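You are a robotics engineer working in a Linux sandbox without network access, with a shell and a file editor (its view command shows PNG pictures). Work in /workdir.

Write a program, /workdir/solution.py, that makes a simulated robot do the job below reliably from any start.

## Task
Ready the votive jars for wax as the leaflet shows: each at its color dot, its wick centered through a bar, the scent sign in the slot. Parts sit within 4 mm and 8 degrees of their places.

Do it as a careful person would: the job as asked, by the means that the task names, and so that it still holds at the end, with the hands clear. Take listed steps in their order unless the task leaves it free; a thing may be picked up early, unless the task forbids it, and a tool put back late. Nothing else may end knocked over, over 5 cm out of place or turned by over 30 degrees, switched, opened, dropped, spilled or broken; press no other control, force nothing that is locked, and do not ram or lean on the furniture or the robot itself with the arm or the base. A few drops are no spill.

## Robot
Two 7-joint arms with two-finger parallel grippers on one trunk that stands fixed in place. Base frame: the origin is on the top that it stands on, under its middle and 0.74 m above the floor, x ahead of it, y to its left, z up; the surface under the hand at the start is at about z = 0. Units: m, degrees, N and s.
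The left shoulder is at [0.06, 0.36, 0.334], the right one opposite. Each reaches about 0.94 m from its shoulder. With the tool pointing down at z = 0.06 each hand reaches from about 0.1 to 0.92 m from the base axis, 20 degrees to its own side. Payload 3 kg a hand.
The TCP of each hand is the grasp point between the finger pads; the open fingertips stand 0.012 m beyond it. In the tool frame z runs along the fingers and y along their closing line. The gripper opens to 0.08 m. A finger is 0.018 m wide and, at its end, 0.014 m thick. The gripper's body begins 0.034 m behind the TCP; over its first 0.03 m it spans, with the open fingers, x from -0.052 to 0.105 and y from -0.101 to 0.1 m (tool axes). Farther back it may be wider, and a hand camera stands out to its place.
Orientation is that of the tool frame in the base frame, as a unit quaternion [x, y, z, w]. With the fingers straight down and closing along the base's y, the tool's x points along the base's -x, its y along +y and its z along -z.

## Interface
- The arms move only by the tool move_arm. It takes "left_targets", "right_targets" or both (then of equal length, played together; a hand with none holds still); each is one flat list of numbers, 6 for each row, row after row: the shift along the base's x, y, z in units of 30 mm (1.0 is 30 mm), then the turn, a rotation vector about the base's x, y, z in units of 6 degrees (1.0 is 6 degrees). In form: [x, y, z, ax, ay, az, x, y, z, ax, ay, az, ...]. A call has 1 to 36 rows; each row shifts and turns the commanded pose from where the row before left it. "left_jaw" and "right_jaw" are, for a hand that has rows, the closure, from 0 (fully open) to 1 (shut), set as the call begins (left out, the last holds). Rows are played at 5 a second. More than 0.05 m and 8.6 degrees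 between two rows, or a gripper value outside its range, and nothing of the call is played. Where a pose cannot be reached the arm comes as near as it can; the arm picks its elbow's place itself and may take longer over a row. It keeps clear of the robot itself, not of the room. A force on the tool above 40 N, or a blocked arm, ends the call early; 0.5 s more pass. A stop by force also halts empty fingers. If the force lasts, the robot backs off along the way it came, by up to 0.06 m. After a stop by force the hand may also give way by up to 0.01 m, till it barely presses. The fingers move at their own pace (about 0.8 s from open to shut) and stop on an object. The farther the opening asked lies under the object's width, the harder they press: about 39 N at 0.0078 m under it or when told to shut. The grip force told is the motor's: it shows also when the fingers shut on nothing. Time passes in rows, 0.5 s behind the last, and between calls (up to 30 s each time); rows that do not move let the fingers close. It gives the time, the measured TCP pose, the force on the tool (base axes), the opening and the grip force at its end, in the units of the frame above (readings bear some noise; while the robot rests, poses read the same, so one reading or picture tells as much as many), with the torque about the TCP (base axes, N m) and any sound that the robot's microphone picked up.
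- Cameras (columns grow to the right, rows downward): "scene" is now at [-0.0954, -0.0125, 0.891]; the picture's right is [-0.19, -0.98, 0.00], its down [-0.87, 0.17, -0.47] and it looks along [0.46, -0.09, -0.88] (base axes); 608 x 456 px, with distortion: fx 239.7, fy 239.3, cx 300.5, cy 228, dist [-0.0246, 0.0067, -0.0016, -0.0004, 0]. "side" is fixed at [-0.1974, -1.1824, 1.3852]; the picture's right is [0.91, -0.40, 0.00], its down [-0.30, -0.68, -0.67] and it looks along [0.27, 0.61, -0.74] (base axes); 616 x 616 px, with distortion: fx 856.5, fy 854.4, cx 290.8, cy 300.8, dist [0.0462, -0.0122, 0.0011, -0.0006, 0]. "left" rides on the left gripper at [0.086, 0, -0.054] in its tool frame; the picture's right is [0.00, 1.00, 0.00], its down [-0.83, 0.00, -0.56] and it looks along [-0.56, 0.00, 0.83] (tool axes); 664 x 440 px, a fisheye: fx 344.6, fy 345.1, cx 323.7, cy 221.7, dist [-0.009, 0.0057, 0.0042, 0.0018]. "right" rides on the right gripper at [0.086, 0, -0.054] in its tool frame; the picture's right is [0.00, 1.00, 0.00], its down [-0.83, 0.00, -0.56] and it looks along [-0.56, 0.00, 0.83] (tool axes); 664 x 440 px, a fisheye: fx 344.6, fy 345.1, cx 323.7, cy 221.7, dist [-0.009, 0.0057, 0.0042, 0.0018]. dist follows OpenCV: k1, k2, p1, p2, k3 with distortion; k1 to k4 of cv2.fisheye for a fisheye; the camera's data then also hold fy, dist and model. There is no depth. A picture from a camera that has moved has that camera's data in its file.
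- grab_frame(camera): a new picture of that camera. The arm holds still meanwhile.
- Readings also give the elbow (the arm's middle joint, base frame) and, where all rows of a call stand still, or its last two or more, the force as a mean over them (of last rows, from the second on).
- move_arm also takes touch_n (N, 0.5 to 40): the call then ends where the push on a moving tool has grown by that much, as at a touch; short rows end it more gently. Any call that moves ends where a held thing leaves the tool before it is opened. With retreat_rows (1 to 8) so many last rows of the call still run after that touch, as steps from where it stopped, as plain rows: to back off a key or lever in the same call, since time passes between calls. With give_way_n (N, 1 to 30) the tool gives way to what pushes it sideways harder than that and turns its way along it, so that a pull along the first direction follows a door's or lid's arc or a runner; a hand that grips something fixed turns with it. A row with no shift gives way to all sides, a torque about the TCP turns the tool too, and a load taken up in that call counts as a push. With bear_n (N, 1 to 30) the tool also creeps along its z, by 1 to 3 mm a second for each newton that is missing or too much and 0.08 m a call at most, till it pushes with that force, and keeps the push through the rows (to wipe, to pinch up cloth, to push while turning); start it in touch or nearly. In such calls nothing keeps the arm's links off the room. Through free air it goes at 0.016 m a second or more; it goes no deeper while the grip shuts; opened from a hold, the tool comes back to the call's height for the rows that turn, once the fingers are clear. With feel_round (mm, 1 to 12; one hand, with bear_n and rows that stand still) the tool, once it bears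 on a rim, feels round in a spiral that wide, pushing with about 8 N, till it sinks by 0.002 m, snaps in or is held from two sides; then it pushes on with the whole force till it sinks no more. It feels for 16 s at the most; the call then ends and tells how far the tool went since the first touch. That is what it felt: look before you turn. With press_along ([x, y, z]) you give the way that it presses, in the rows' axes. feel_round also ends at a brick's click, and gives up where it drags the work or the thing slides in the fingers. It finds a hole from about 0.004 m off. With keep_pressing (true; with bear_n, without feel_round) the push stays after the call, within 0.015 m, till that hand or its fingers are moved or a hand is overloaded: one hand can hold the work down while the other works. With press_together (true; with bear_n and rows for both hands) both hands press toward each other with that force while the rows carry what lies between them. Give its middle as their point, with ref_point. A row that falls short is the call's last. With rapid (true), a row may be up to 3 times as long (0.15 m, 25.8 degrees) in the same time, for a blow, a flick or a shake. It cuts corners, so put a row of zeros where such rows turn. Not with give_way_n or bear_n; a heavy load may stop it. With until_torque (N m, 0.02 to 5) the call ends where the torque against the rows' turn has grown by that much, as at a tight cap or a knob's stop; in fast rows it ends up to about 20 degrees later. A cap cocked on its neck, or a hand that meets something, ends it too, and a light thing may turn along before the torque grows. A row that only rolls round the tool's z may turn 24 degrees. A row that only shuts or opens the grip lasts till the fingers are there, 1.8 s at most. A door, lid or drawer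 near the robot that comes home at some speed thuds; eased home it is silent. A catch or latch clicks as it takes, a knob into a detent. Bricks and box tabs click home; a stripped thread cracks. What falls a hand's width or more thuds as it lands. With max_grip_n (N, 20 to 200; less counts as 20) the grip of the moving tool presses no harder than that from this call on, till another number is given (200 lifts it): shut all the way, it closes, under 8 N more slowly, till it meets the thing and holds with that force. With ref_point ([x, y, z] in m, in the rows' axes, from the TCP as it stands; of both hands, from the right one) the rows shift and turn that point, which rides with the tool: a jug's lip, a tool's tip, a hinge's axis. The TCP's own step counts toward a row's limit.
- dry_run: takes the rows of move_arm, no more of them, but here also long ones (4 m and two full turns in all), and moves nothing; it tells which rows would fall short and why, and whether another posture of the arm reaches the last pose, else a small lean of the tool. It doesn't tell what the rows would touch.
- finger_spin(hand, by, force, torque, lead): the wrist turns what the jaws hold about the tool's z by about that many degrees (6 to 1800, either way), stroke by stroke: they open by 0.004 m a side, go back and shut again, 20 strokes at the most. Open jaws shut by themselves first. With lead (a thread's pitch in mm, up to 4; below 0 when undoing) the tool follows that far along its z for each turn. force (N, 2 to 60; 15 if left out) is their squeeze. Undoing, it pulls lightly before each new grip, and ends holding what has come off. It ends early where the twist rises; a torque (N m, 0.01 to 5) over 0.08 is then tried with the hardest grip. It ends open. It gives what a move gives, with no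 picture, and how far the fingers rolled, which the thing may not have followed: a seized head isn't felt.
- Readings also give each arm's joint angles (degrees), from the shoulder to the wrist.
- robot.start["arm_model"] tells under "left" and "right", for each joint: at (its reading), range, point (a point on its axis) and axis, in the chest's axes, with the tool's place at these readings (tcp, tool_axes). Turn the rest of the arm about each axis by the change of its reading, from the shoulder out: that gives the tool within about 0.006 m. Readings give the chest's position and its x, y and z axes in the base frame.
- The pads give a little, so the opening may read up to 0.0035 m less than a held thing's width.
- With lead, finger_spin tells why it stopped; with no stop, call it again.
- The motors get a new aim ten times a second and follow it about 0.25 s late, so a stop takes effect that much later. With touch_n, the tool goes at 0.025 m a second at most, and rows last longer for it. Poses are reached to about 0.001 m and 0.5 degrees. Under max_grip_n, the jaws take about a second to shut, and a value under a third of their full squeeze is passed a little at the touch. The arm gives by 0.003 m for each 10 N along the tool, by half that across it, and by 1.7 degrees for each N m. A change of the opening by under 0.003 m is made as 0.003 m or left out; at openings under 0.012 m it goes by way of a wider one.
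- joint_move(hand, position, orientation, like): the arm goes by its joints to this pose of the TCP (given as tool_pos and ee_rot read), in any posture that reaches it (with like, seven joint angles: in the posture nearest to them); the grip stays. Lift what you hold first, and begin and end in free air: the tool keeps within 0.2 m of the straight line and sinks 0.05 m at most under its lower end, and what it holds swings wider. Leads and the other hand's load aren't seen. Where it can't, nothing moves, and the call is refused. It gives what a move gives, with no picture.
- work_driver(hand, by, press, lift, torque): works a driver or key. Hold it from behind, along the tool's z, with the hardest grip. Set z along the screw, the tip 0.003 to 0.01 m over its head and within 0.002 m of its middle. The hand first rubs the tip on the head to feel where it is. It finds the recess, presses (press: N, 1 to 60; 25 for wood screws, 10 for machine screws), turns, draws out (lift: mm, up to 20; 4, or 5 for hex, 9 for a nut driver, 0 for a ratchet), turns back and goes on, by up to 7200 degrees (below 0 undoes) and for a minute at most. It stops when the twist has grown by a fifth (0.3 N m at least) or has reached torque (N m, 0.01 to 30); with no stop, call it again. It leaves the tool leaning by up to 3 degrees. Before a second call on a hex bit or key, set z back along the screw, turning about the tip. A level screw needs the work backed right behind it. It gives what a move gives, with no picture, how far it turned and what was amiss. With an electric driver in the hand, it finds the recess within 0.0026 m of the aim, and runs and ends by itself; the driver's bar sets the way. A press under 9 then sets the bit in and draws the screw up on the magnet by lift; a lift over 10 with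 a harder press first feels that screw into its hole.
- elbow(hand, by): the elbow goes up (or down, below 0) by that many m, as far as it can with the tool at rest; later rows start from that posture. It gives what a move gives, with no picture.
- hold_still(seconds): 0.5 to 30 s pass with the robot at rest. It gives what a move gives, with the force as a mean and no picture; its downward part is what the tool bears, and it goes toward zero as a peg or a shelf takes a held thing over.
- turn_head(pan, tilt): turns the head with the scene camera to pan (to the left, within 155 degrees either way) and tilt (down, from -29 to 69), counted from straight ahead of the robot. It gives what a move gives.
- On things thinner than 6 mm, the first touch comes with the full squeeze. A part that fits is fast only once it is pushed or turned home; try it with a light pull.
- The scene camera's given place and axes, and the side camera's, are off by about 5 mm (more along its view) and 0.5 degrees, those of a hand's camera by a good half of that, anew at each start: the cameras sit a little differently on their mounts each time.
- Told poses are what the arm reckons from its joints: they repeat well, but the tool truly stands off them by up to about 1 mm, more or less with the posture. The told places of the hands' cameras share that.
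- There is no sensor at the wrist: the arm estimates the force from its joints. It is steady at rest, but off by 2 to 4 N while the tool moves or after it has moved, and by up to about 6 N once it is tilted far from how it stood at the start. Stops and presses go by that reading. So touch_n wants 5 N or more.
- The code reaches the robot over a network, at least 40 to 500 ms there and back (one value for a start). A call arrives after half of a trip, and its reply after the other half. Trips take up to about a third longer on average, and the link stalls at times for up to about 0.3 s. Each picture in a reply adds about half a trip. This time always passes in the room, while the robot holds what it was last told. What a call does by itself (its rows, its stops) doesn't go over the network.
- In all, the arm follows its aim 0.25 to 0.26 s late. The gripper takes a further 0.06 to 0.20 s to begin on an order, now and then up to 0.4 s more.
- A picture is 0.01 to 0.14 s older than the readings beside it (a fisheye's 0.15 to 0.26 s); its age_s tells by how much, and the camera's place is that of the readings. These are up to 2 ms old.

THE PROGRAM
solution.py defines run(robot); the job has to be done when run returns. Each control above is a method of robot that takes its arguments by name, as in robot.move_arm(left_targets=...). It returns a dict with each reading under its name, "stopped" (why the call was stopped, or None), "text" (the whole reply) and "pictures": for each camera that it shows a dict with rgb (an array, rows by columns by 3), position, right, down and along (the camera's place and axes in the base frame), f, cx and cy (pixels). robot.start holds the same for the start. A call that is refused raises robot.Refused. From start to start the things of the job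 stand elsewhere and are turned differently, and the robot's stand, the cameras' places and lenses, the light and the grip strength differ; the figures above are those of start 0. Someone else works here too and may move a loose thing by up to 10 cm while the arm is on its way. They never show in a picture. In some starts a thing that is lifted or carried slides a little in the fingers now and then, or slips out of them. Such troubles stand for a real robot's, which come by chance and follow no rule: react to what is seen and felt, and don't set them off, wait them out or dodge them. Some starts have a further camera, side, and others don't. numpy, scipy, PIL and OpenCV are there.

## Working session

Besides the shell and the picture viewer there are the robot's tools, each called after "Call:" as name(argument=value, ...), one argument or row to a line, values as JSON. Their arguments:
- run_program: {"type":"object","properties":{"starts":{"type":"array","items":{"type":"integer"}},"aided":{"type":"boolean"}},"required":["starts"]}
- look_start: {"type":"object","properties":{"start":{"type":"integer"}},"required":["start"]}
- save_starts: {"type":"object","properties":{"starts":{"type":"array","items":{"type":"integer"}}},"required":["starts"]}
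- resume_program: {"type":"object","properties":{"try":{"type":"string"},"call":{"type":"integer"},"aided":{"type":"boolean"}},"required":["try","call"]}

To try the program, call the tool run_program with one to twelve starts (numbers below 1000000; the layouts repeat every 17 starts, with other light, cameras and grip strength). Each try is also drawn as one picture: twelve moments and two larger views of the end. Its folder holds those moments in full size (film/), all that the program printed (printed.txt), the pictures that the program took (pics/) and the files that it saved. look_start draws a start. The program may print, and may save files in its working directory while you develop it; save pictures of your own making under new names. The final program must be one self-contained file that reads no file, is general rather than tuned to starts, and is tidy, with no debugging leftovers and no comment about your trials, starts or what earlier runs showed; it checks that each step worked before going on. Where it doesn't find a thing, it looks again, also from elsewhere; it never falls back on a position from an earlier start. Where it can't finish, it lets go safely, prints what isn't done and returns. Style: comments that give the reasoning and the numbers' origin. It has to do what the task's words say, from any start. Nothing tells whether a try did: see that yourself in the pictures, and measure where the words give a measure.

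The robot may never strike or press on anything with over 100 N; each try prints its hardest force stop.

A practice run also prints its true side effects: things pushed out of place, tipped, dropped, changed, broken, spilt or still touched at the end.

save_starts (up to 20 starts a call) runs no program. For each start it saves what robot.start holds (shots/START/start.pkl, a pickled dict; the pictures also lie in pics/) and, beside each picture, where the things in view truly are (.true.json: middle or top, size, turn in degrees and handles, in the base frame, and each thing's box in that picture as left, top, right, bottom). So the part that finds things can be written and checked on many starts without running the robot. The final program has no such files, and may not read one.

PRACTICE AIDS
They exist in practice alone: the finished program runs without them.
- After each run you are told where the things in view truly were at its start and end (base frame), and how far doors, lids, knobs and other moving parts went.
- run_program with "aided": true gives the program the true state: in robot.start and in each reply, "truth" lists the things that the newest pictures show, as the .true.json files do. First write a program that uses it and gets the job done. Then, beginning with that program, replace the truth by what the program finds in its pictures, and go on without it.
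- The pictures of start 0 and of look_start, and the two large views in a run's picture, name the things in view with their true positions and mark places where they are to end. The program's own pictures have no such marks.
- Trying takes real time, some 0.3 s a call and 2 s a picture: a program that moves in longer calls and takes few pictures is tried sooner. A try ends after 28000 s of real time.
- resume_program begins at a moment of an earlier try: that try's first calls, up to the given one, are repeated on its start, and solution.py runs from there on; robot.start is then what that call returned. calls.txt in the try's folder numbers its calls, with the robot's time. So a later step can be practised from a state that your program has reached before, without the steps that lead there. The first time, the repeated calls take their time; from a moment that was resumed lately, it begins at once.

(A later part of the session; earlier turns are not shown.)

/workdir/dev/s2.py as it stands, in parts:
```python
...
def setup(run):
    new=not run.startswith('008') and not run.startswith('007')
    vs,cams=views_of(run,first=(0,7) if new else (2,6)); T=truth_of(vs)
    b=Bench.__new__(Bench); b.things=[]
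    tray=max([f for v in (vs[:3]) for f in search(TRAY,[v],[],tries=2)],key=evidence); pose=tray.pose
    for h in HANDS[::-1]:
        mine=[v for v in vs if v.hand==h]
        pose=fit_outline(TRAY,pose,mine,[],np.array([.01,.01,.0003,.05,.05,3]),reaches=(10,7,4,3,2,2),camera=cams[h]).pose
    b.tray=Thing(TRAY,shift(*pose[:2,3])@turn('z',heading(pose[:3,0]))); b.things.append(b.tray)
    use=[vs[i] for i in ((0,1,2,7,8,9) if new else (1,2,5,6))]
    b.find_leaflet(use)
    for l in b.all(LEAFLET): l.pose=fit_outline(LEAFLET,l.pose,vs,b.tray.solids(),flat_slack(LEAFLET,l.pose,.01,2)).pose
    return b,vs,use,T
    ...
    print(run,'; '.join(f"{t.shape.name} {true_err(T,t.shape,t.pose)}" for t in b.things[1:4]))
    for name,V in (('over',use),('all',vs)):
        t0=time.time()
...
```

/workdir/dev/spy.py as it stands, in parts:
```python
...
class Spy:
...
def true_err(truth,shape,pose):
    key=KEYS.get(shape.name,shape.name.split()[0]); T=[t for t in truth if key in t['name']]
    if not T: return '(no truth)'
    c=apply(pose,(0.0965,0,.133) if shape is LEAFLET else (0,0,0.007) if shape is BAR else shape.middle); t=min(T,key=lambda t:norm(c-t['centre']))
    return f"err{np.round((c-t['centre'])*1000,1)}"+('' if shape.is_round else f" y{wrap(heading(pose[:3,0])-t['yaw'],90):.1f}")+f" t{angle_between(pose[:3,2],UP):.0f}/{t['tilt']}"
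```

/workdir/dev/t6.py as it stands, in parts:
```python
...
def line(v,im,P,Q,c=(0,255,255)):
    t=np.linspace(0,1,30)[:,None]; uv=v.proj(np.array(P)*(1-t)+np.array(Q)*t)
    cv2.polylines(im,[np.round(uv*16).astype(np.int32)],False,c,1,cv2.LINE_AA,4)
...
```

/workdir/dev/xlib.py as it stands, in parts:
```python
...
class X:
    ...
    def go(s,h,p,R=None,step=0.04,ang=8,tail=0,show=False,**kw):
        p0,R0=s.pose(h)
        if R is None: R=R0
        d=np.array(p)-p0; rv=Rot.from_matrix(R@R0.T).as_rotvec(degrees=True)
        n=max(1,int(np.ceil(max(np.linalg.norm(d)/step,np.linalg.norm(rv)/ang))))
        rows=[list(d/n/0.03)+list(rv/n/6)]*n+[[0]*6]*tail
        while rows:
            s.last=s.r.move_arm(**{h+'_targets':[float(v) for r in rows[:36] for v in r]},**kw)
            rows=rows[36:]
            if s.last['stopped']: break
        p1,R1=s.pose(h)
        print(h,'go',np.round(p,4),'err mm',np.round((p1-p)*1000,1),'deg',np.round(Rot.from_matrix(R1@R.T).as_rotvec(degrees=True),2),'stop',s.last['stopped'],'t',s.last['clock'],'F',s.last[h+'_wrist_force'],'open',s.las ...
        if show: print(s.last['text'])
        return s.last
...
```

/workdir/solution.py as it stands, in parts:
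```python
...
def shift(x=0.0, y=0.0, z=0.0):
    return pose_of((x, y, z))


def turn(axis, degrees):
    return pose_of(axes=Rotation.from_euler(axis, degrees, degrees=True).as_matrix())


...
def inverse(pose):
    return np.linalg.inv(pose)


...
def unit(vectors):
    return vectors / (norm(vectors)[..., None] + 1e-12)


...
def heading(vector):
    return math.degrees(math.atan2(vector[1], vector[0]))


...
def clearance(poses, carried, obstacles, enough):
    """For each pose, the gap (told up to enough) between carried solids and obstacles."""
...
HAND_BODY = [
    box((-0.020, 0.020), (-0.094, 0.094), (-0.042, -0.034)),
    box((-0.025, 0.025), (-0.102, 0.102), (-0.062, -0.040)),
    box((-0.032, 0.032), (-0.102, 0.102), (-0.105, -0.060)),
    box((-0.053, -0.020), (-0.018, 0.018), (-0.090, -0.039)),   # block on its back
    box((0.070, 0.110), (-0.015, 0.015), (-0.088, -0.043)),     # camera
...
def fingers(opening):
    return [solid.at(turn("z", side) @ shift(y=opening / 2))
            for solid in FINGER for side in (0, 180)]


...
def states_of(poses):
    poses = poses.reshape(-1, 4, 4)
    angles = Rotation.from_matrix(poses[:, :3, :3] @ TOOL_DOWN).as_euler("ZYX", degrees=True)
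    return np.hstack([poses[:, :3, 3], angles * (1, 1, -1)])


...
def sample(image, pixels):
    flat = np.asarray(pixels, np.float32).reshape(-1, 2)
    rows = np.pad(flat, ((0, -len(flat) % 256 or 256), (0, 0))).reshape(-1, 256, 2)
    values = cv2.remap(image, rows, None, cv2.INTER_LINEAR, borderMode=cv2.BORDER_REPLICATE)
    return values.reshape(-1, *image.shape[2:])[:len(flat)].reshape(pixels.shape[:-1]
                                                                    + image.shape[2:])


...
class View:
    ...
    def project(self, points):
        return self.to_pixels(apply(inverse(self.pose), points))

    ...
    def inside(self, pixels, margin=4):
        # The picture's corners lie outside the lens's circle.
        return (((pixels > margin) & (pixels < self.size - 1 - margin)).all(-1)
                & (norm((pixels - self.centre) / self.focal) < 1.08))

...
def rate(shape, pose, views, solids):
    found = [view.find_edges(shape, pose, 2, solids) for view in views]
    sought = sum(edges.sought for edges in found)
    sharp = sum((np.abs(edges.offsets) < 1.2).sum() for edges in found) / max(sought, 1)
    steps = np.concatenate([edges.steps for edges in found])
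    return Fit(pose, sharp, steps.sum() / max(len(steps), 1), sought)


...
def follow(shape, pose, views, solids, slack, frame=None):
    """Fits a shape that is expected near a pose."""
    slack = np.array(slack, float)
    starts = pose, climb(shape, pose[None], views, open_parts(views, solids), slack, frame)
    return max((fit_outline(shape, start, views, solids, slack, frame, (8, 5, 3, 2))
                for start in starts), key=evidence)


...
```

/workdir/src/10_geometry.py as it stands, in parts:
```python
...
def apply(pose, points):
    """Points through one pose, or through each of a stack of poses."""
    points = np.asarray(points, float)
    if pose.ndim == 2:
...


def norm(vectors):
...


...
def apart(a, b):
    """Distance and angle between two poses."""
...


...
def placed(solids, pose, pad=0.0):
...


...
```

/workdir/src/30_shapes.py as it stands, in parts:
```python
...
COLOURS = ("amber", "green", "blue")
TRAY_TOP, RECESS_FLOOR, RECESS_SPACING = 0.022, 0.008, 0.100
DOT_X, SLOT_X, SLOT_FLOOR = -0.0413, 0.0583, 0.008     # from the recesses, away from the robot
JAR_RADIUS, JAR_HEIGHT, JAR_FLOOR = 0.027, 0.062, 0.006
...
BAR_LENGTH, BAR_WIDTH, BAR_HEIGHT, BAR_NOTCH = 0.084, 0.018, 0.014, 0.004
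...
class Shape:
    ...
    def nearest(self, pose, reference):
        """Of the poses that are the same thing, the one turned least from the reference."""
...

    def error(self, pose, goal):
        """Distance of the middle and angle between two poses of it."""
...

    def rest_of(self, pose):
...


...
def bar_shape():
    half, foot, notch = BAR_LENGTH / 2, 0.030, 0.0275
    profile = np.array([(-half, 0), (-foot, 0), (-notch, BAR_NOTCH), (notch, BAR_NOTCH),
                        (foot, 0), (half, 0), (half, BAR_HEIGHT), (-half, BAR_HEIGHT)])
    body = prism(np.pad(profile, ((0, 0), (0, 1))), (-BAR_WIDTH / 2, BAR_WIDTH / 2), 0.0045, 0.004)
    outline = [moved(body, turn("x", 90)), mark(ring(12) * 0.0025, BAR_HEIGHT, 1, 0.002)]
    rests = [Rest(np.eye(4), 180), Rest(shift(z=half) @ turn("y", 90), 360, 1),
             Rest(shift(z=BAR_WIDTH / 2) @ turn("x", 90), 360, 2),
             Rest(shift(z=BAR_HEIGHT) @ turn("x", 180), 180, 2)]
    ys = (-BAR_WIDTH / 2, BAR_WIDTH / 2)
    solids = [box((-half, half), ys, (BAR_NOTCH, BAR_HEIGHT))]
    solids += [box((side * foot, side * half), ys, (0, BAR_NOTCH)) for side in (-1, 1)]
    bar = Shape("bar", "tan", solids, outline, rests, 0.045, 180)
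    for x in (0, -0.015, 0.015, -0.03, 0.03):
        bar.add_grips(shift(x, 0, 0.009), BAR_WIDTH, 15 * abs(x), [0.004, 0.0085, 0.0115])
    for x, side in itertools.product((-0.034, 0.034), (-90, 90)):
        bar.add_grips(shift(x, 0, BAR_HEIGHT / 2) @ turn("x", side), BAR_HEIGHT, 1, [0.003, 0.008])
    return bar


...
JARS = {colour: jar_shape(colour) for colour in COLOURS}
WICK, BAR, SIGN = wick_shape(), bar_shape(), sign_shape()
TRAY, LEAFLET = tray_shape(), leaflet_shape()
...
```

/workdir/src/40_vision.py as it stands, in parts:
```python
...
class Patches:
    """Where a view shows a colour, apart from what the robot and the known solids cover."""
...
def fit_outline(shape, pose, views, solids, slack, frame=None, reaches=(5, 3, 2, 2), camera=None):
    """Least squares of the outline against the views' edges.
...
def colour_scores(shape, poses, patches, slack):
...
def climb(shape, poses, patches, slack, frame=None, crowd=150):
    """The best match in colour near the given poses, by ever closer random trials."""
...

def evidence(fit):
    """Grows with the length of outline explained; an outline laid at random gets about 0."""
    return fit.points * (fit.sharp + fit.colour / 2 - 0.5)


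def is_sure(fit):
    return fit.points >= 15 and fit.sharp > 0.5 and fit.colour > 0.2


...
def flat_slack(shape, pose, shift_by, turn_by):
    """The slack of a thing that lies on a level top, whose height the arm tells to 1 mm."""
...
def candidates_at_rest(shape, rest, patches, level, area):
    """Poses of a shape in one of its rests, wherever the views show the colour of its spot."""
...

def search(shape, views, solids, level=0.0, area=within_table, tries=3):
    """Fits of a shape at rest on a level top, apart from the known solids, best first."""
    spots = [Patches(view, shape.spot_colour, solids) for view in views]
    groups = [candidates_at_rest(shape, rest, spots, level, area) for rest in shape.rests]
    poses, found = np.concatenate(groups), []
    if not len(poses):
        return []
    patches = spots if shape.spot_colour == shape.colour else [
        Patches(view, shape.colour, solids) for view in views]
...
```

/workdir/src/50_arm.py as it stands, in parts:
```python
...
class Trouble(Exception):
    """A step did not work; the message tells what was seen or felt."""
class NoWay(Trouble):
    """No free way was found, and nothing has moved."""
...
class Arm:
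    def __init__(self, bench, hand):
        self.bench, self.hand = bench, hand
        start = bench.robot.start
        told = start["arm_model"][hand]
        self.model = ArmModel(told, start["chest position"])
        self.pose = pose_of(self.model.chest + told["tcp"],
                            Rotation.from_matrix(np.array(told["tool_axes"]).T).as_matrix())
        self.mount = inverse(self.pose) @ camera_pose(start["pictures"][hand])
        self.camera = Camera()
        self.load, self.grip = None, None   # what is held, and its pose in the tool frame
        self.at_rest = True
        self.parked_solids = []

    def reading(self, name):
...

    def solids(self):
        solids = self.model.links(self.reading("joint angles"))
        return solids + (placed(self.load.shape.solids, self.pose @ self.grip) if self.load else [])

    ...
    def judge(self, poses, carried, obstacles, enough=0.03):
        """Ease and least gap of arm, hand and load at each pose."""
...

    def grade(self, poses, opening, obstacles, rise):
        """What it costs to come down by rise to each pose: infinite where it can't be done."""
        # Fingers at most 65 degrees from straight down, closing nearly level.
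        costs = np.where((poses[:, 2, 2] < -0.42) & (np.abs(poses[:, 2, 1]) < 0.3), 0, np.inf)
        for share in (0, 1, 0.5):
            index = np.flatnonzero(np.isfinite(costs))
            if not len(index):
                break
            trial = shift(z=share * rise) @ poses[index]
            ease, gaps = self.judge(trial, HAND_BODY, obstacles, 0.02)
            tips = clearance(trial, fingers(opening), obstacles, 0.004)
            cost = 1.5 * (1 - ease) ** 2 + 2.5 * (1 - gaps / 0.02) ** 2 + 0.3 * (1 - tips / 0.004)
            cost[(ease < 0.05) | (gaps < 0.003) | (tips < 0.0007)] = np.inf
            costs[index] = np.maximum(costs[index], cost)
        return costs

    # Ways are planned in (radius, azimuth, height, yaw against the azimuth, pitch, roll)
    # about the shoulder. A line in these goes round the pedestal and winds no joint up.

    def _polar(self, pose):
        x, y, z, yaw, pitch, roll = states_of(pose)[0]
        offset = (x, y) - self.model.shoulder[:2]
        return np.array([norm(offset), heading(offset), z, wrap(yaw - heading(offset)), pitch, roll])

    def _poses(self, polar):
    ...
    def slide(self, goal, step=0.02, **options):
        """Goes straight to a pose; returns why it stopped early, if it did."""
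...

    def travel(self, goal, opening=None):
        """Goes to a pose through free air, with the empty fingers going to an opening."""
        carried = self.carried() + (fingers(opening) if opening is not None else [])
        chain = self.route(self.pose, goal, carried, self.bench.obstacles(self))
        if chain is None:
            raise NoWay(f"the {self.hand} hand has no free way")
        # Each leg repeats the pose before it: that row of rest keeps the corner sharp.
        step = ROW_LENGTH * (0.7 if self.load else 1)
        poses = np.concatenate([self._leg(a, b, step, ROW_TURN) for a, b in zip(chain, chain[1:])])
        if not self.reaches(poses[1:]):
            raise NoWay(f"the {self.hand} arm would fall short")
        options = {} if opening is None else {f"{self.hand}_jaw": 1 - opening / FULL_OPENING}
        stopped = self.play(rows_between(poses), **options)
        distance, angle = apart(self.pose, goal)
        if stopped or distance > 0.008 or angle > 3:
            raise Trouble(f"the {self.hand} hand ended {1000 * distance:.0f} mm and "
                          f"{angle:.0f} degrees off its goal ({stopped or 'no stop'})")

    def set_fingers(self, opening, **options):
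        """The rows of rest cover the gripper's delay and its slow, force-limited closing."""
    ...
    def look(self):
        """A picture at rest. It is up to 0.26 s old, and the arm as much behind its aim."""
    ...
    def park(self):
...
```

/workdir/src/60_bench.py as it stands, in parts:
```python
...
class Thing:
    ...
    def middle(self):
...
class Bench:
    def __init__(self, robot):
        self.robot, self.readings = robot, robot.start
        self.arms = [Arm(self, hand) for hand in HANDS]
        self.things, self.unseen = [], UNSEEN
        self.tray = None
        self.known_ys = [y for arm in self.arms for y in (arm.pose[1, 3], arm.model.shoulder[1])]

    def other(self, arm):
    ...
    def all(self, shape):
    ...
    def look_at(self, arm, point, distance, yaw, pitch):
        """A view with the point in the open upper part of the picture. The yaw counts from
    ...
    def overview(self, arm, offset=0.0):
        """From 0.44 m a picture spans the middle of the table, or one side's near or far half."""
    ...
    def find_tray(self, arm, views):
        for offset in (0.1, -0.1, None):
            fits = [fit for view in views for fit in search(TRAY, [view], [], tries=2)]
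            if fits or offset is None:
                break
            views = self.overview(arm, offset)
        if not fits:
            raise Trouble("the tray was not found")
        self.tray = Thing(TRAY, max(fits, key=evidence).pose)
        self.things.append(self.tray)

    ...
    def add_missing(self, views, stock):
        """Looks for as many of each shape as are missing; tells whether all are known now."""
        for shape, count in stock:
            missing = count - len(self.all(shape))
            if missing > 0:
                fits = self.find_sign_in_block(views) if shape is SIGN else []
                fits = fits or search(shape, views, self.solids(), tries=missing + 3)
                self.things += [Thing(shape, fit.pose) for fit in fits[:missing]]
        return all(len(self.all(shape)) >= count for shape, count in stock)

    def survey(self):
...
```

View /workdir/v/m.png

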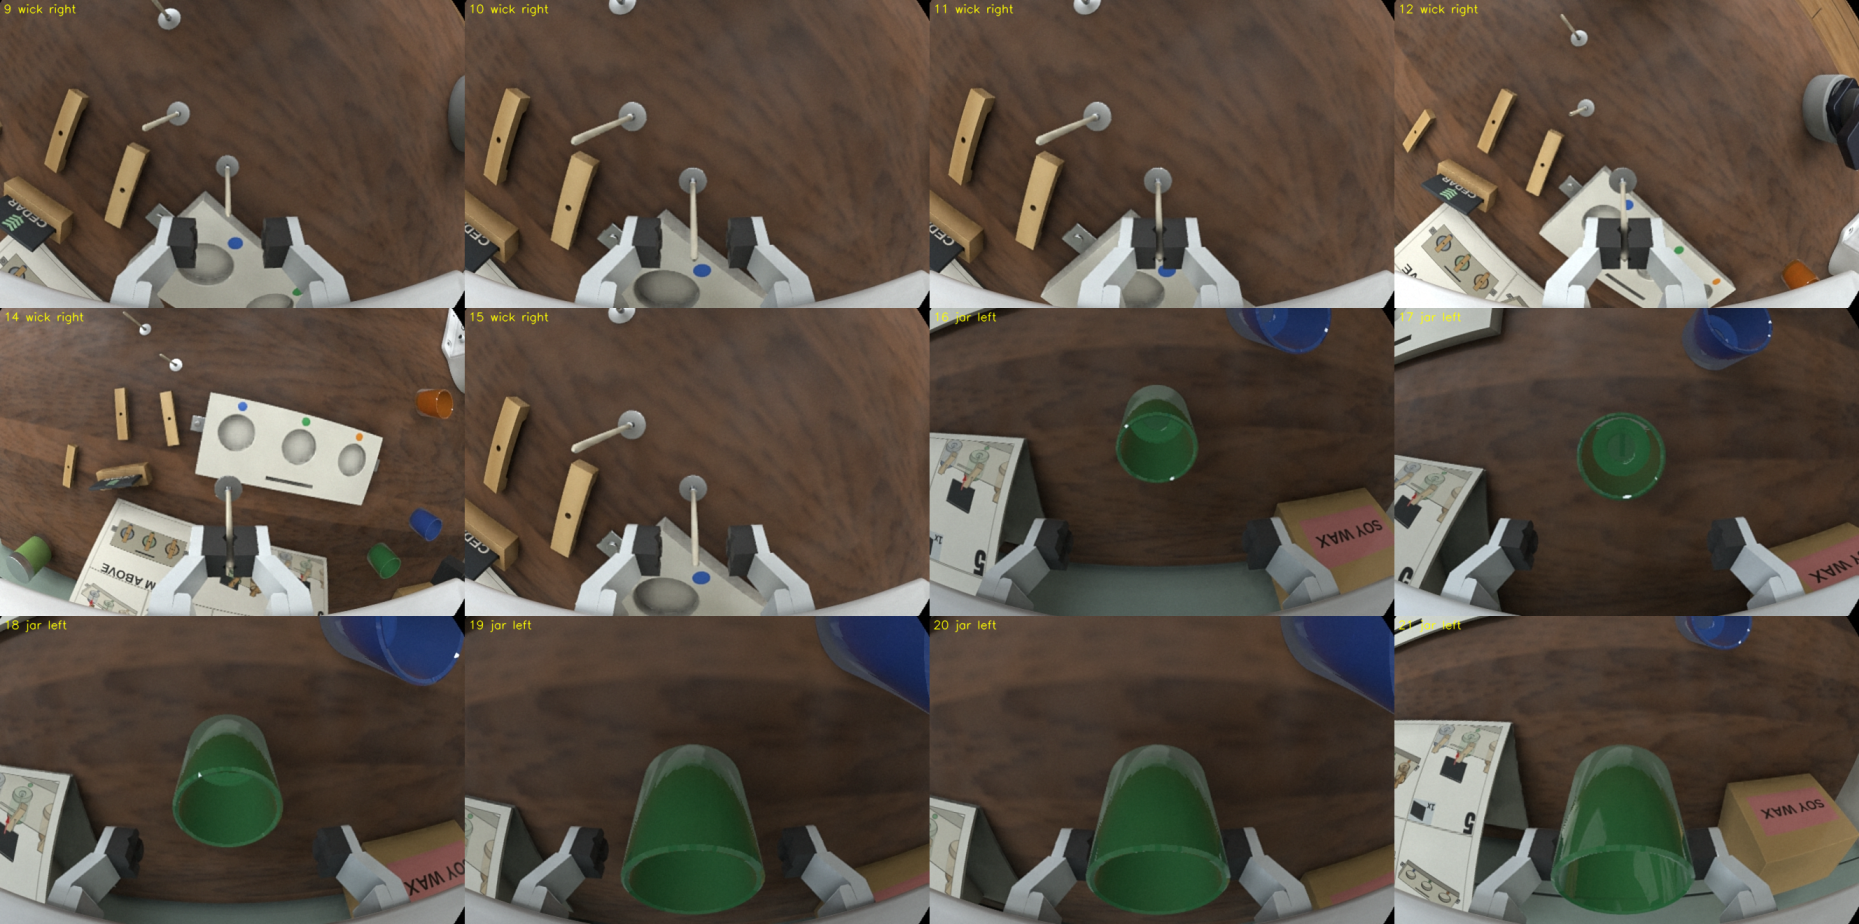

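```bash
cd /workdir; python3 - <<'E'
p='src/40_vision.py'; s=open(p).read()
a=s.index("def search(")
s=s[:a]+'''def best_fit_near(shape, poses, rests, scores, patches, solids):
    """Tries each way of lying among the poses, and each also turned end for end."""
    views, trials = [each.view for each in patches], []
    for index, rest in enumerate(shape.rests):
        own = np.where(rests == index, scores, -1)
        best = [poses[i] for i in np.argsort(-own)[:12] if own[i] > 0.7 * scores.max()]
        for pose in best[:1] + [pose for pose in best if apart(pose, best[0])[1] > 60][:1]:
            slack = flat_slack(shape, pose, max(0.004, shape.spot_size / 15), 8)
            pose = climb(shape, pose[None], patches, slack, crowd=60)
            fit = fit_outline(shape, pose, views, solids, slack)
            trials.append((evidence(fit) * (0.85 if rest.steps else 1), fit))
    return max(trials, key=lambda trial: trial[0])[1]


def search(shape, views, solids, count=1, level=0.0, area=within_table):
    """Up to count fits of a shape at rest on a level top, apart from the known solids."""
    spots = [Patches(view, shape.spot_colour, solids) for view in views]
    groups = [candidates_at_rest(shape, rest, spots, level, area) for rest in shape.rests]
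    rests = np.repeat(np.arange(len(groups)), [len(group) for group in groups])
    poses, found, scores = np.concatenate(groups), [], None
    for _ in range(count + 3):
        if scores is None and len(poses):
            patches = [Patches(view, shape.colour, solids) for view in views]
            scores = colour_scores(shape, poses, patches, max(0.004, shape.spot_size / 20))
            poses, rests, scores = (values[scores > 0.2] for values in (poses, rests, scores))
        if not len(poses):
            break
        middles = apply(poses, shape.middle[None])[:, 0]
        away = norm(middles - middles[scores.argmax()])
        near, keep = away < 0.05, away > 0.02
        fit = best_fit_near(shape, poses[near], rests[near], scores[near], patches, solids)
        poses, rests, scores = poses[keep], rests[keep], scores[keep]
        if is_sure(fit):
            # What it covers is spoken for, so the other poses are scored anew.
            found.append(fit)
            solids, scores = solids + placed(shape.solids, fit.pose), None
    return sorted(found, key=evidence, reverse=True)[:count]
'''
s=s.replace('''def evidence(fit):
    """Grows with the length of outline explained; an outline laid at random gets about 0."""
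    return fit.points * (fit.sharp + fit.colour / 2 - 0.5)


def is_sure(fit):
    return fit.points >= 15 and fit.sharp > 0.5 and fit.colour > 0.2
''','''def quality(fit):
    """A thing in plain view gets 1.0 to 1.4, an outline laid at random about 0.5."""
    return fit.sharp + fit.colour / 2


def evidence(fit):
    """Grows with the length of outline explained."""
    return fit.points * (quality(fit) - 0.5)


def is_sure(fit):
    return fit.points >= 15 and quality(fit) > 0.76 and fit.colour > 0.15
''')
open(p,'w').write(s)
p='src/60_bench.py'; s=open(p).read()
s=s.replace("search(TRAY, [view], [], tries=2)","search(TRAY, [view], [])").replace("search(shape, views, self.solids(), tries=missing + 3)","search(shape, views, self.solids(), missing)").replace("for fit in fits[:missing]]","for fit in fits]")
open(p,'w').write(s)
p='dev/s2.py'; s=open(p).read()
s=s.replace(",tries=2","").replace("tries=7","5").replace("(('over',use),('all',vs))","(('over',use),)")
open(p,'w').write(s)
E
cd dev; python3 s2.py 009_start0 009_start14 008_start1 008_start10 008_start5 008_start7 008_start9 008_start11 008_start12 008_start13| cut -c1-110
```

```text
009_start0 leaflet err[ 1.5 -0.4  4.9] y0.0 t0/0; oil tin (no truth); amber jar err[ 0.1 -0.9  2. ] t0/0
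   over err[-0.1 -0.3  0.9] t0/0 [ 0.319 -0.404] s0.96 c0.52 n213 e153 1.0/0.6 0.9/0.5 1.0/0.4 1.0/0.6
   over err[ 0.2 -0.8  0.4] t0/0 [ 0.215 -0.282] s0.99 c0.62 n160 e129 1.0/0.5 1.0/0.7 1.0/0.6
   over err[-1.6 -0.8  1. ] t95/96 [ 0.151 -0.387] s0.82 c0.51 n159 e91 0.8/0.4 0.8/0.6 0.8/0.5
   time 4.9
009_start14 leaflet err[0.1 0.1 3.7] y0.0 t0/0; wax box err[-0.3 -0.3  1.4] y-0.2 t0/0; amber jar err[-1.3  1.
   over err[-1.5 -0.  -1.4] t0/0 [ 0.124 -0.136] s0.97 c0.64 n212 e167 1.0/0.5 0.9/0.8 1.0/0.7 1.0/0.6
   over err[-1.1 -0.3 -0.4] t0/0 [ 0.321 -0.354] s0.85 c0.53 n213 e131 1.0/0.6 0.8/0.6 0.6/0.4 1.0/0.6
   over err[-0.7 -1.1 -1.3] t0/0 [ 0.216 -0.366] s0.96 c0.42 n162 e109 0.9/0.3 1.0/0.6 1.0/0.4
   time 5.4
008_start1 leaflet err[0.4 2.6 2.9] y-0.2 t0/0; amber jar err[-1.4  1.2 -0.1] t0/0; green jar err[ 0.7 -0.   1
   over err[-0.8  1.9 -0.3] t0/0 [ 0.38  -0.515] s0.91 c0.65 n129 e95 1.0/0.8 0.9/0.6 0.8/0.5
   over err[-0.1  0.6 -1.6] t0/0 [ 0.183 -0.388] s0.82 c0.40 n160 e83 1.0/0.6 0.8/0.3 0.7/0.3
   over err[-1.   1.7 -0.7] t0/0 [ 0.22  -0.456] s0.83 c0.36 n160 e82 0.9/0.5 0.9/0.3 0.7/0.3
   time 1.6
008_start10 leaflet err[-2.  -0.4  4.4] y0.0 t0/0; amber jar err[-0.4 -0.2  1. ] t0/0; green jar err[-0.8  0.7
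   over err[-1.5  0.5 -1.1] t0/0 [0.129 0.011] s0.94 c0.66 n214 e165 0.9/0.8 0.9/0.7 1.0/0.6 0.9/0.5
   over err[-1.8  0.9 -1.3] t0/0 [ 0.228 -0.011] s0.87 c0.63 n214 e147 1.0/0.8 0.8/0.5 1.0/0.6 0.8/0.5
   over err[-1.7  1.1 -1. ] t0/0 [ 0.239 -0.152] s0.90 c0.67 n193 e142 1.0/0.8 0.9/0.6 1.0/0.5 0.8/0.7
   time 4.2
008_start5 leaflet err[-4.7  0.6  2.6] y0.4 t0/0; amber jar err[-4.9  0.9 -2. ] t0/0; green jar err[-5.2 -0.  
   over err[-4.5 -0.1 -2.5] t0/0 [ 0.182 -0.185] s0.97 c0.72 n190 e159 1.0/0.8 0.9/0.7 1.0/0.5 1.0/0.7
   over err[-4.5 -0.2 -2.6] t0/0 [ 0.119 -0.241] s0.92 c0.57 n167 e117 0.9/0.8 0.9/0.5 0.9/0.4
   over err[-4.4 -0.4 -3.1] t0/0 [ 0.244 -0.253] s0.91 c0.62 n161 e116 0.9/0.8 0.9/0.6 0.9/0.4
   time 4.2
008_start7 leaflet err[-1.3  0.3  2.2] y-0.2 t0/0; amber jar err[-2.2  1.9 -0.1] t0/0; green jar err[-1.2  1.7
   over err[-1.6 -2.1 -3.1] t0/0 [ 0.141 -0.188] s0.79 c0.57 n192 e109 1.0/0.8 1.0/0.7 0.8/0.5 0.4/0.2
   over err[-1.5 -2.8 -2.6] t0/0 [ 0.254 -0.141] s0.78 c0.53 n195 e106 0.9/0.8 1.0/0.6 0.8/0.4 0.4/0.2
   over err[-1.1 -2.3  0.5] t0/0 [ 0.308 -0.258] s0.80 c0.51 n160 e89 0.9/0.7 0.9/0.5 0.5/0.3
   time 4.9
008_start9 leaflet err[1.5 0.1 4.9] y-0.2 t0/0; amber jar err[-0.5 -0.2  0.9] t0/0; green jar err[ 2.3  1.7 -1
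   over err[ 0.6 -0.2  0.7] t0/0 [ 0.371 -0.226] s0.80 c0.67 n159 e101 1.0/0.8 1.0/0.8 0.4/0.5
   over err[ 0.2 -0.8 -0.4] t0/0 [ 0.302 -0.243] s0.80 c0.64 n159 e99 1.0/0.8 1.0/0.8 0.5/0.4
   over err[ 0.7 -1.6 -1.5] t0/0 [ 0.232 -0.275] s0.83 c0.52 n160 e95 0.9/0.7 1.0/0.5 0.5/0.3
   time 3.6
008_start11 leaflet err[ 2.2 -0.8  5.3] y0.0 t0/0; amber jar err[ 2.  -0.4  1.5] t0/0; green jar err[ 2.  -2.1
   over err[ 1.5 -0.2  0.4] t0/0 [ 0.242 -0.262] s0.92 c0.72 n159 e124 1.0/0.8 1.0/0.7 0.8/0.7
   over err[ 2.  -0.4  0.4] t0/0 [ 0.244 -0.341] s0.94 c0.57 n162 e119 0.9/0.7 1.0/0.5 0.9/0.5
   over err[1.8 0.4 0.9] t0/0 [ 0.31  -0.407] s0.92 c0.47 n159 e104 1.0/0.5 1.0/0.5 0.8/0.4
   time 2.5
008_start12 leaflet err[1.4 1.4 3.5] y-0.1 t0/0; amber jar err[1.8 0.7 0.4] t0/0; green jar err[ 2.4  1.  -0.7
   over err[ 0.3 -0.3 -2.1] t0/0 [ 0.157 -0.056] s0.85 c0.60 n214 e139 1.0/0.8 1.0/0.7 0.7/0.5 0.7/0.5
   over err[ 0.1 -0.7 -1.2] t0/0 [0.142 0.056] s0.73 c0.62 n215 e118 0.7/0.7 1.0/0.7 0.7/0.6 0.5/0.5
   over err[ 1.  -0.8 -1.5] t0/0 [0.221 0.067] s0.69 c0.62 n213 e106 0.8/0.7 0.9/0.7 0.7/0.5 0.4/0.5
   time 3.6
008_start13 leaflet err[0.8 1.1 2.4] y0.4 t0/0; amber jar err[-0.6  4.1 -0. ] t0/0; green jar err[3.1 2.7 1.2]
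   over err[ 4.1 -1.1  1. ] t0/0 [ 0.124 -0.065] s0.67 c0.55 n215 e96 0.5/0.6 0.2/0.1 1.0/0.7 0.9/0.8
   over err[1.2 1.3 0.5] t0/0 [ 0.272 -0.355] s0.78 c0.45 n160 e81 1.0/0.7 1.0/0.6 0.4/0.1
   over err[ 4.3 -2.3 -0.7] t0/0 [ 0.245 -0.206] s0.58 c0.44 n179 e53 0.4/0.5 0.2/0.0 1.0/0.7 0.9/0.7
   time 3.4
```

```bash
cd /workdir; python3 - <<'E'
p='src/50_arm.py'; s=open(p).read()
a=s.index("    def grade("); b=s.index("    # Ways are planned in")
s=s[:a]+'''    def grade(self, poses, opening, obstacles, rise):
        """What it costs to come down by rise to each pose: infinite where it can't be done."""
        # Fingers at most 65 degrees from straight down, closing nearly level.
        costs = np.where((poses[:, 2, 2] < -0.42) & (np.abs(poses[:, 2, 1]) < 0.3), 0, np.inf)
        for share in (0, 1, 0.5):
            index = np.flatnonzero(np.isfinite(costs))
            if not len(index):
                break
            trial = shift(z=share * rise) @ poses[index]
            ease, gaps = self.judge(trial, HAND_BODY, obstacles, 0.02)
            tips = clearance(trial, fingers(opening), obstacles, 0.005)
            cost = 1.5 * (1 - ease) ** 2 + 2.5 * (1 - gaps / 0.02) ** 2 + (1 - tips / 0.005) ** 2 / 2
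            cost[(ease < 0.05) | (gaps < 0.003) | (tips < 0.0007)] = np.inf
            costs[index] = np.maximum(costs[index], cost)
        return costs

'''+s[b:]
s=s.replace('''    def travel(self, goal, opening=None):''','''    def settle(self, goal, tolerance):
        """Goes to a near pose. The joints stick, so what remains is asked for again."""
        for _ in range(4):
            distance, angle = apart(self.pose, goal)
            if distance < tolerance and angle < 0.5:
                break
            if self.slide(goal):
                raise Trouble(f"the {self.hand} hand met something")

    def travel(self, goal, opening=None):''')
open(p,'w').write(s)
p='src/30_shapes.py'; s=open(p).read()
s=s.replace("[0.004, 0.0085, 0.0115]","[0.004, 0.0095, 0.0125]")
open(p,'w').write(s)
E
cat > src/70_handling.py <<'E'


# ----------------------------------------------------------------------------
# Taking a thing and putting it down
# ----------------------------------------------------------------------------

HOVER = 0.045           # this far above a grip, the fingertips clear the thing by 0.02 m or more
FINGER_ROOM = 0.009     # the least by which open fingers are wider than the thing

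# A move of a thing to a goal: the arm, and its tool's pose where it takes the thing.
Plan = collections.namedtuple("Plan", "cost thing goal arm pick width")


def free_height(shape, pose, obstacles):
    """How far above a pose a thing is 0.01 m clear of all that it stands in or beside."""
    heights = np.arange(0.01, 0.13, 0.002)
    gaps = clearance(np.array([shift(z=height) @ pose for height in heights]), shape.solids,
                     obstacles, 0.012)
    return heights[gaps < 0.0095].max(initial=0.008) + 0.002


def widest_opening(pose, width, obstacles):
    """Fingers that open wider forgive more, as far as there is room."""
    poses = np.array([pose, shift(z=HOVER / 2) @ pose])
    tightest = clearance(poses, fingers(width + FINGER_ROOM), obstacles, 0.004).min()
    for room in (0.022, 0.015):
        if clearance(poses, fingers(width + room), obstacles, 0.004).min() > tightest - 0.0005:
            return width + room
    return width + FINGER_ROOM


def grip_costs(arm, shape, pose, obstacles, wanted=None):
    """For each (wanted) grip on a thing at a pose: the least cost, and the tool's pose for it."""
    poses = pose @ shape.spins @ np.array([grip.pose for grip in shape.grips])[:, None]
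    widths = np.array([grip.width for grip in shape.grips])
    costs = np.full(poses.shape[:2], np.inf)
    rise = max(HOVER, free_height(shape, pose, obstacles))
    for width in np.unique(widths):
        index = (widths == width) & (True if wanted is None else wanted)
        costs[index] = arm.grade(poses[index].reshape(-1, 4, 4), width + FINGER_ROOM, obstacles,
                                 rise).reshape(-1, len(shape.spins))
    # Other things being equal, the camera stays toward the shoulder, with the wrist unwound.
    outward = unit((pose[:3, 3] - arm.model.shoulder) * (1, 1, 0))
    costs += 0.1 * (1 + poses[:, :, :3, 0] @ outward)
    return costs.min(1), poses[np.arange(len(poses)), costs.argmin(1)]


class Handler:
    def __init__(self, bench):
        self.bench = bench

    def plans(self, things, goals, obstacles_of=None):
        """The ways to move one of these things of a kind to one of the goals, best first."""
        bench, shape, plans = self.bench, things[0].shape, []
        own_costs = np.array([grip.cost for grip in shape.grips])
        for arm in bench.arms:
            obstacles = bench.obstacles(arm, things, parked=True)
            others = {thing: [solid for other in things if other is not thing
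                              for solid in other.solids()] for thing in things}
            picks = {thing: grip_costs(arm, shape, thing.pose, obstacles + others[thing])
                     for thing in things}
            wanted = np.any([np.isfinite(costs) for costs, _ in picks.values()], 0)
            # Changing arms takes time, since the other one has to make way.
            extra = own_costs + (0 if bench.other(arm).is_parked else 0.4)
            for goal in goals if wanted.any() else []:
                placing, _ = grip_costs(arm, shape, goal, obstacles, wanted)
                for thing, (picking, poses) in picks.items():
                    costs = extra + picking + placing
                    plans += [Plan(costs[i], thing, goal, arm, poses[i], shape.grips[i].width)
                              for i in np.argsort(costs)[:3] if np.isfinite(costs[i])]
        return sorted(plans, key=lambda plan: plan.cost)

    def take(self, plan):
        """Takes the thing up. Returns False if it was not where the plan has it."""
        bench, arm, thing = self.bench, plan.arm, plan.thing
        shape, planned = thing.shape, thing.pose
        grip = inverse(planned) @ plan.pick
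        bench.other(arm).park()
        obstacles = bench.obstacles(arm, [thing])
        arm.travel(shift(z=HOVER) @ plan.pick, widest_opening(plan.pick, plan.width, obstacles))
        for height in (HOVER, 0):
            view = arm.look()
            seen = bench.refit(thing, [view], 0.004 if height else 0.002)
            note('look', height, thing, seen)
            changed = height and bench.drop_what_has_moved(view, [thing])
            distance, angle = shape.error(thing.pose, planned)
            if changed or not seen or distance > 0.008 or angle > 10:
                if not seen:
                    bench.lose(thing)
                arm.slide(shift(z=HOVER - height) @ arm.pose)
                return False
            pick = shape.nearest(thing.pose, planned) @ grip
            arm.settle(shift(z=height) @ pick, 0.0012)
            if height and arm.slide(pick, 0.006, touch_n=7) and apart(arm.pose, pick)[0] > 0.003:
                arm.slide(shift(z=HOVER) @ pick)
                bench.lose(thing)
                raise Trouble(f"the fingers met something on their way down to the {shape.name}")
        arm.set_fingers(0, max_grip_n=200 if shape is SIGN else 20)
        if not arm.holds(plan.width):
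            opening = arm.opening
            arm.set_fingers(max(opening, plan.width) + FINGER_ROOM)
            arm.slide(shift(z=HOVER) @ pick)
            bench.lose(thing)
            raise Trouble(f"the fingers shut to {1000 * opening:.0f} mm on the {shape.name}")
        # The pads turn the thing into their plane and push it to the middle between them.
        held = inverse(arm.pose) @ shape.nearest(thing.pose, planned)
        pitch = heading((held[:3, :3] @ grip[:3, :3])[[2, 0], 2])
        squared = turn("y", pitch) @ inverse(grip)
        offset = (apply(held, grip[:3, 3]) * (1, 0, 1))
        arm.load, arm.grip, arm.width = thing, shift(*offset) @ squared, plan.width
        note('held', offset, pitch, arm.opening)
        rise = free_height(shape, thing.pose, obstacles)
        arm.slide(shift(z=0.008) @ arm.pose, 0.004)
        arm.slide(shift(z=max(rise - 0.004, 0.015)) @ arm.pose, 0.012)
        self.see_load(arm)
        return True

    def see_load(self, arm):
        """Looks how the thing sits in the fingers; returns the view and whether it has slid."""
        thing, view = arm.load, arm.look()
        if not arm.holds(arm.width):
            raise Trouble(f"the {thing.shape.name} slipped out of the fingers")
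        expected = arm.pose @ arm.grip
        # Between the pads a thing can only slide along them and turn about the closing line.
        firm = fit_outline(thing.shape, expected, [view], [],
                           np.array([4e-4, 2e-4, 4e-4, 0.3, 0.5, 0.3]), arm.pose)
        loose = follow(thing.shape, expected, [view], [], [0.005, 3e-4, 0.005, 0.5, 10, 0.5],
                       arm.pose)
        slid = evidence(loose) > 1.15 * evidence(firm) + 5 and quality(loose) > 0.65
        thing.pose = (loose if slid else firm).pose
        note('load', thing, firm, loose, slid, inverse(expected) @ thing.pose)
        arm.grip = inverse(arm.pose) @ thing.shape.nearest(thing.pose, expected)
        return view, slid

    def bring_over(self, arm, goal):
        """Carries the load to just above the goal; returns the goal, turned as the load is."""
        shape = arm.load.shape
        obstacles = self.bench.obstacles(arm)
        rise = free_height(shape, goal, obstacles)
        poses = goal @ shape.spins @ inverse(arm.grip)
        costs = arm.grade(poses, arm.width + FINGER_ROOM, obstacles, max(HOVER, rise))
        costs += [apart(pose, arm.pose)[1] / 300 for pose in poses]
        for index in np.argsort(costs)[:min(4, np.isfinite(costs).sum())]:
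            try:
                arm.travel(shift(z=rise) @ poses[index])
                return goal @ shape.spins[index], rise
            except NoWay:
                continue
        raise NoWay(f"the {shape.name} can't be brought to its place as it is held")

    def put(self, arm, goal):
        bench, thing = self.bench, arm.load
        for _ in range(4):
            aim, rise = self.bring_over(arm, goal)
            view, slid = self.see_load(arm)
            if not slid:
                break
        aim = bench.tray_shift(view, thing) @ aim
        for offset in ((0, 0), (0, 0), (1, 0), (-1, 0), (0, 1), (0, -1)):
            tool = shift(*0.001 * np.array(offset)) @ aim @ inverse(arm.grip)
            arm.settle(shift(z=rise - 0.006) @ tool, 0.0004)
            note('entry', np.round((arm.pose - tool)[:3, 3] * 1000, 1))
            stopped = arm.slide(shift(z=-0.0015) @ tool, 0.003, touch_n=6)
            short = (arm.pose - tool)[2, 3]
            note('down', np.round((arm.pose - tool)[:3, 3] * 1000, 1), stopped, arm.reading('wrist_force'))
            if short < 0.002:
                break
            arm.slide(shift(z=rise - 0.004) @ tool)
            view, slid = self.see_load(arm)
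        else:
            raise Trouble(f"the {thing.shape.name} stops {1000 * short:.0f} mm above its place")
        self.let_go(arm)
        thing.pose = aim

    def let_go(self, arm):
        thing, obstacles = arm.load, self.bench.obstacles(arm)
        thing.pose, arm.load = arm.pose @ arm.grip, None
        arm.set_fingers(widest_opening(arm.pose, arm.width, obstacles))
        arm.slide(shift(z=HOVER) @ arm.pose, 0.012)
E
cat > src/80_job.py <<'E'


# ----------------------------------------------------------------------------
# The job
# ----------------------------------------------------------------------------

Seat = collections.namedtuple("Seat", "name shape pose stage")


def seats_on(tray, views):
    """The leaflet's steps: jars at their dots, a wick in each, a bar over each, the sign."""
    ys = RECESS_SPACING * np.array([1, 0, -1])
    dots = apply(tray, [(DOT_X, y, TRAY_TOP) for y in ys])
    votes = {colour: sum(view.inside(view.project(dots)) * sample(view.maps[colour], view.project(dots))
                         for view in views) for colour in COLOURS}
    colours = max(itertools.permutations(COLOURS),
                  key=lambda order: sum(votes[colour][i] for i, colour in enumerate(order)))
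    seats = []
    for colour, y in zip(colours, ys):
        jar = tray @ shift(0, y, RECESS_FLOOR)
        seats += [Seat(f"{colour} jar at its dot", JARS[colour], jar, 0),
                  Seat(f"wick in the {colour} jar", WICK, jar @ shift(z=JAR_FLOOR), 1),
                  Seat(f"bar on the {colour} jar", BAR, jar @ shift(z=JAR_HEIGHT - BAR_NOTCH), 2)]
    slot = tray @ shift(SLOT_X, 0, SLOT_FLOOR) @ turn("z", -90)
    return sorted(seats + [Seat("sign in the slot", SIGN, slot, 3)], key=lambda seat: seat.stage)


class Job:
    def __init__(self, robot):
        self.bench = Bench(robot)
        self.handler = Handler(self.bench)
        self.seats = []

    def occupant(self, seat):
        for thing in self.bench.all(seat.shape):
            distance, angle = seat.shape.error(thing.pose, seat.pose)
            if distance < 0.003 and angle < 6:
                return thing
        return None

    def open_seats(self):
        return [seat for seat in self.seats if not self.occupant(seat)]

    def loose(self, shape):
        seated = [self.occupant(seat) for seat in self.seats]
        return [thing for thing in self.bench.all(shape) if thing not in seated]

    def fill_next(self):
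        seats = self.open_seats()
        seats = [seat for seat in seats if seat.stage == seats[0].stage]
        plans = []
        for shape in {seat.shape for seat in seats}:
            if self.loose(shape):
                plans += self.handler.plans(self.loose(shape),
                                            [seat.pose for seat in seats if seat.shape is shape])
        if not plans:
            note('no plan for', seats[0].name)
            self.seats = [seat for seat in self.seats if seat is not seats[0]]
            return
        for plan in sorted(plans, key=lambda plan: plan.cost)[:8]:
            note('plan', plan.thing.shape.name, round(plan.cost, 2), plan.arm.hand, states_of(plan.pick)[0])
            try:
                if not self.handler.take(plan):
                    return
            except NoWay as e:
                note('noway', e)
                continue
            self.handler.put(plan.arm, plan.goal)
            plan.arm.look()
            note('placed', plan.thing)
            return
        raise Trouble("no way")

    def work(self):
        views = self.bench.survey()
        self.seats = seats_on(self.bench.tray.pose, views)
        for _ in range(16):
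            if not self.open_seats():
                break
            self.bench.find_lost()
            self.fill_next()
E
python3 - <<'E'
p='/workdir/src/50_arm.py'; s=open(p).read()
s=s.replace('''        self.at_rest = True
        self.parked_solids = []
''','''        self.width = 0.0
        self.at_rest = True
        self.parked_solids = []
''')
s=s.replace('''    def solids(self):
        solids = self.model.links''','''    def holds(self, width):
        """The pads give a little, and empty fingers read about 0."""
        return max(width - 0.0035, 0.001) < self.opening < width + 0.002

    def solids(self):
        solids = self.model.links''')
open(p,'w').write(s)
p='/workdir/src/60_bench.py'; s=open(p).read()
s=s.replace('''        self.tray = None
''','''        self.tray, self.lost = None, []
''')
s=s.replace('''

STOCK = ''','''
    def refit(self, thing, views, slack):
        """Fits a thing anew where it should be; tells whether it is there."""
        shape, solids = thing.shape, self.solids([thing])
        rest = shape.rest_of(thing.pose)
        flat = follow(shape, thing.pose, views, solids, flat_slack(shape, thing.pose, slack, 4))
        free = fit_outline(shape, flat.pose, views, solids, np.array([slack] * 3 + [6, 6, 4]))
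        fit = free if evidence(free) > 1.2 * evidence(flat) + 5 else flat
        note('refit', flat, free)
        if is_sure(fit):
            thing.pose = shape.nearest(fit.pose, thing.pose)
        return is_sure(fit)

    def lose(self, thing):
        self.things.remove(thing)
        self.lost.append(thing)

    def drop_what_has_moved(self, view, but):
        """Gives up the things that a view should show plainly and doesn't."""
        count = len(self.lost)
        for thing in [thing for thing in self.things if thing.shape.grips and thing not in but]:
            if norm(thing.middle - view.pose[:3, 3]) < 0.3 and self.tray.solids()[0].distance(thing.middle * (1, 1, 0)) > 0:
                fit = rate(thing.shape, thing.pose, [view], self.solids([thing]))
                if fit.points > 40 and quality(fit) < 0.7:
                    note('doubt', thing, fit)
                    if not self.refit(thing, [view], 0.004):
                        self.lose(thing)
        return len(self.lost) > count

    def tray_shift(self, view, load):
        """How the tray stands in a close view, against where the survey has it."""
        fit = fit_outline(TRAY, self.tray.pose, [view], self.solids([self.tray]),
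                          np.array([0.001, 0.001, 0.0005, 0.05, 0.05, 0.1]))
        note('tray', fit, np.round((fit.pose - self.tray.pose)[:3, 3] * 1000, 1))
        return fit.pose @ inverse(self.tray.pose) if fit.sharp > 0.5 else np.eye(4)

    def find_lost(self):
        """Looks for missing parts round where they were, then all over the table."""
        while self.lost:
            point = self.lost.pop().middle
            arm = min(self.arms, key=lambda arm: norm(arm.pose[:3, 3] - point))
            views = [self.look_at(arm, point, 0.33, yaw, 25) for yaw in (-40, 40)]
            self.add_missing([view for view in views if view], STOCK)
        for offset in (0, 0.12, -0.08, None):
            if all(len(self.all(shape)) >= count for shape, count in STOCK):
                return
            if offset is not None:
                self.add_missing([view for arm in self.arms for view in self.overview(arm, offset)],
                                 STOCK)
        raise Trouble("not all parts were found")


STOCK = ''')
open(p,'w').write(s)
E
cat > dev/e7.py <<'E'
SPY=None; NOTES=[]
def fmt(x):
    if isinstance(x,Thing): return x.shape.name+' '+true_err(SPY.truth,x.shape,x.pose)
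    if isinstance(x,Fit): return f's{x.sharp:.2f}c{x.colour:.2f}n{x.points}'
    if isinstance(x,np.ndarray) and x.shape==(4,4): return str(np.round(np.r_[x[:3,3]*1000,Rotation.from_matrix(x[:3,:3]).as_rotvec(degrees=True)],1))
    if isinstance(x,np.ndarray): return str(np.round(x,4))
    return str(x)
def note(*a):
    NOTES.append(f"[{SPY.calls} p{len(SPY.log)-1} {SPY.last['clock']:.0f}s cpu{time.process_time():.0f}] "+' '.join(fmt(x) for x in a).replace('  ',' ').replace('  ',' '))
    SPY.tag=str(a[0])
def run(robot):
    global SPY
    np.set_printoptions(suppress=True,linewidth=200)
    SPY=Spy(robot); job=Job(SPY)
    try:
        job.work()
    finally:
        open('notes.txt','w').write('\n'.join(NOTES)+'\n')
        pickle.dump(SPY.log,open('log.pkl','wb'))
E
cat > dev/build.sh <<'E'
#!/bin/bash
cd /workdir; cat src/*.py dev/spy.py dev/e7.py > solution.py; python3 -c "import solution"
E
chmod +x dev/build.sh; dev/build.sh
```

```text
(no output)
```

Call:
run_program(
  starts=[2],
  aided=true,
)

```text
start 2: the program crashed; ended at 176 s after 129 calls; force stops 0; side effects: votive amber is still touched; picture: runs/010_start2/film.png
truly, at the start (base frame, m): amber votive jar middle [0.186, -0.054, 0.031], turned 157.0 degrees; tabbed wick middle [0.301, -0.397, 0.045], turned -78.0 degrees; wick bar middle [0.387, -0.343, 0.007], turned 148.0 degrees; green votive jar middle [0.314, 0.146, 0.031], turned -28.0 degrees; tabbed wick middle [0.262, -0.275, 0.045], turned -93.0 degrees; wick bar middle [0.384, -0.405, 0.007], turned -8.0 degrees; blue votive jar middle [0.223, 0.276, 0.031], turned 103.0 degrees; tabbed wick middle [0.337, -0.509, 0.045], turned -98.0 degrees; wick bar middle [0.407, -0.526, 0.007], turned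 62.0 degrees; scent sign middle [0.509, -0.395, 0.038], turned -96.0 degrees; leaflet middle [0.644, -0.032, 0.133], turned -91.0 degrees; sign block middle [0.509, -0.395, 0.013], turned -96.0 degrees; scent oil tin middle [0.699, -0.62, 0.055], turned 0.0 degrees; soy wax box middle [0.689, 0.38, 0.07], turned -84.0 degrees
truly, at the end (base frame, m): amber votive jar middle [0.349, -0.022, 0.059], turned 157.0 degrees; tabbed wick middle [0.301, -0.397, 0.045], turned -78.0 degrees; wick bar middle [0.387, -0.343, 0.007], turned 148.0 degrees; green votive jar middle [0.314, 0.146, 0.031], turned -28.0 degrees; tabbed wick middle [0.262, -0.275, 0.045], turned -93.0 degrees; wick bar middle [0.384, -0.405, 0.007], turned -8.0 degrees; blue votive jar middle [0.223, 0.276, 0.031], turned 103.0 degrees; tabbed wick middle [0.337, -0.509, 0.045], turned -98.0 degrees; wick bar middle [0.407, -0.526, 0.007], turned 62.0 degrees; scent sign middle [0.509, -0.395, 0.038], turned -96.0 degrees; leaflet middle [0.644, -0.032, 0.133], turned -91.0 degrees; sign block middle [0.509, -0.395, 0.013], turned -96.0 degrees
Traceback (most recent call last):
  File "solution.py", line 1693, in run
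    job.work()
    ~~~~~~~~^^
  File "solution.py", line 1656, in work
    self.fill_next()
    ~~~~~~~~~~~~~~^^
  File "solution.py", line 1643, in fill_next
    self.handler.put(plan.arm, plan.goal)
    ~~~~~~~~~~~~~~~~^^^^^^^^^^^^^^^^^^^^^
  File "solution.py", line 1567, in put
    raise Trouble(f"the {thing.shape.name} stops {1000 * short:.0f} mm above its place")
<run_path>.Trouble: the amber jar stops 13 mm above its place
```

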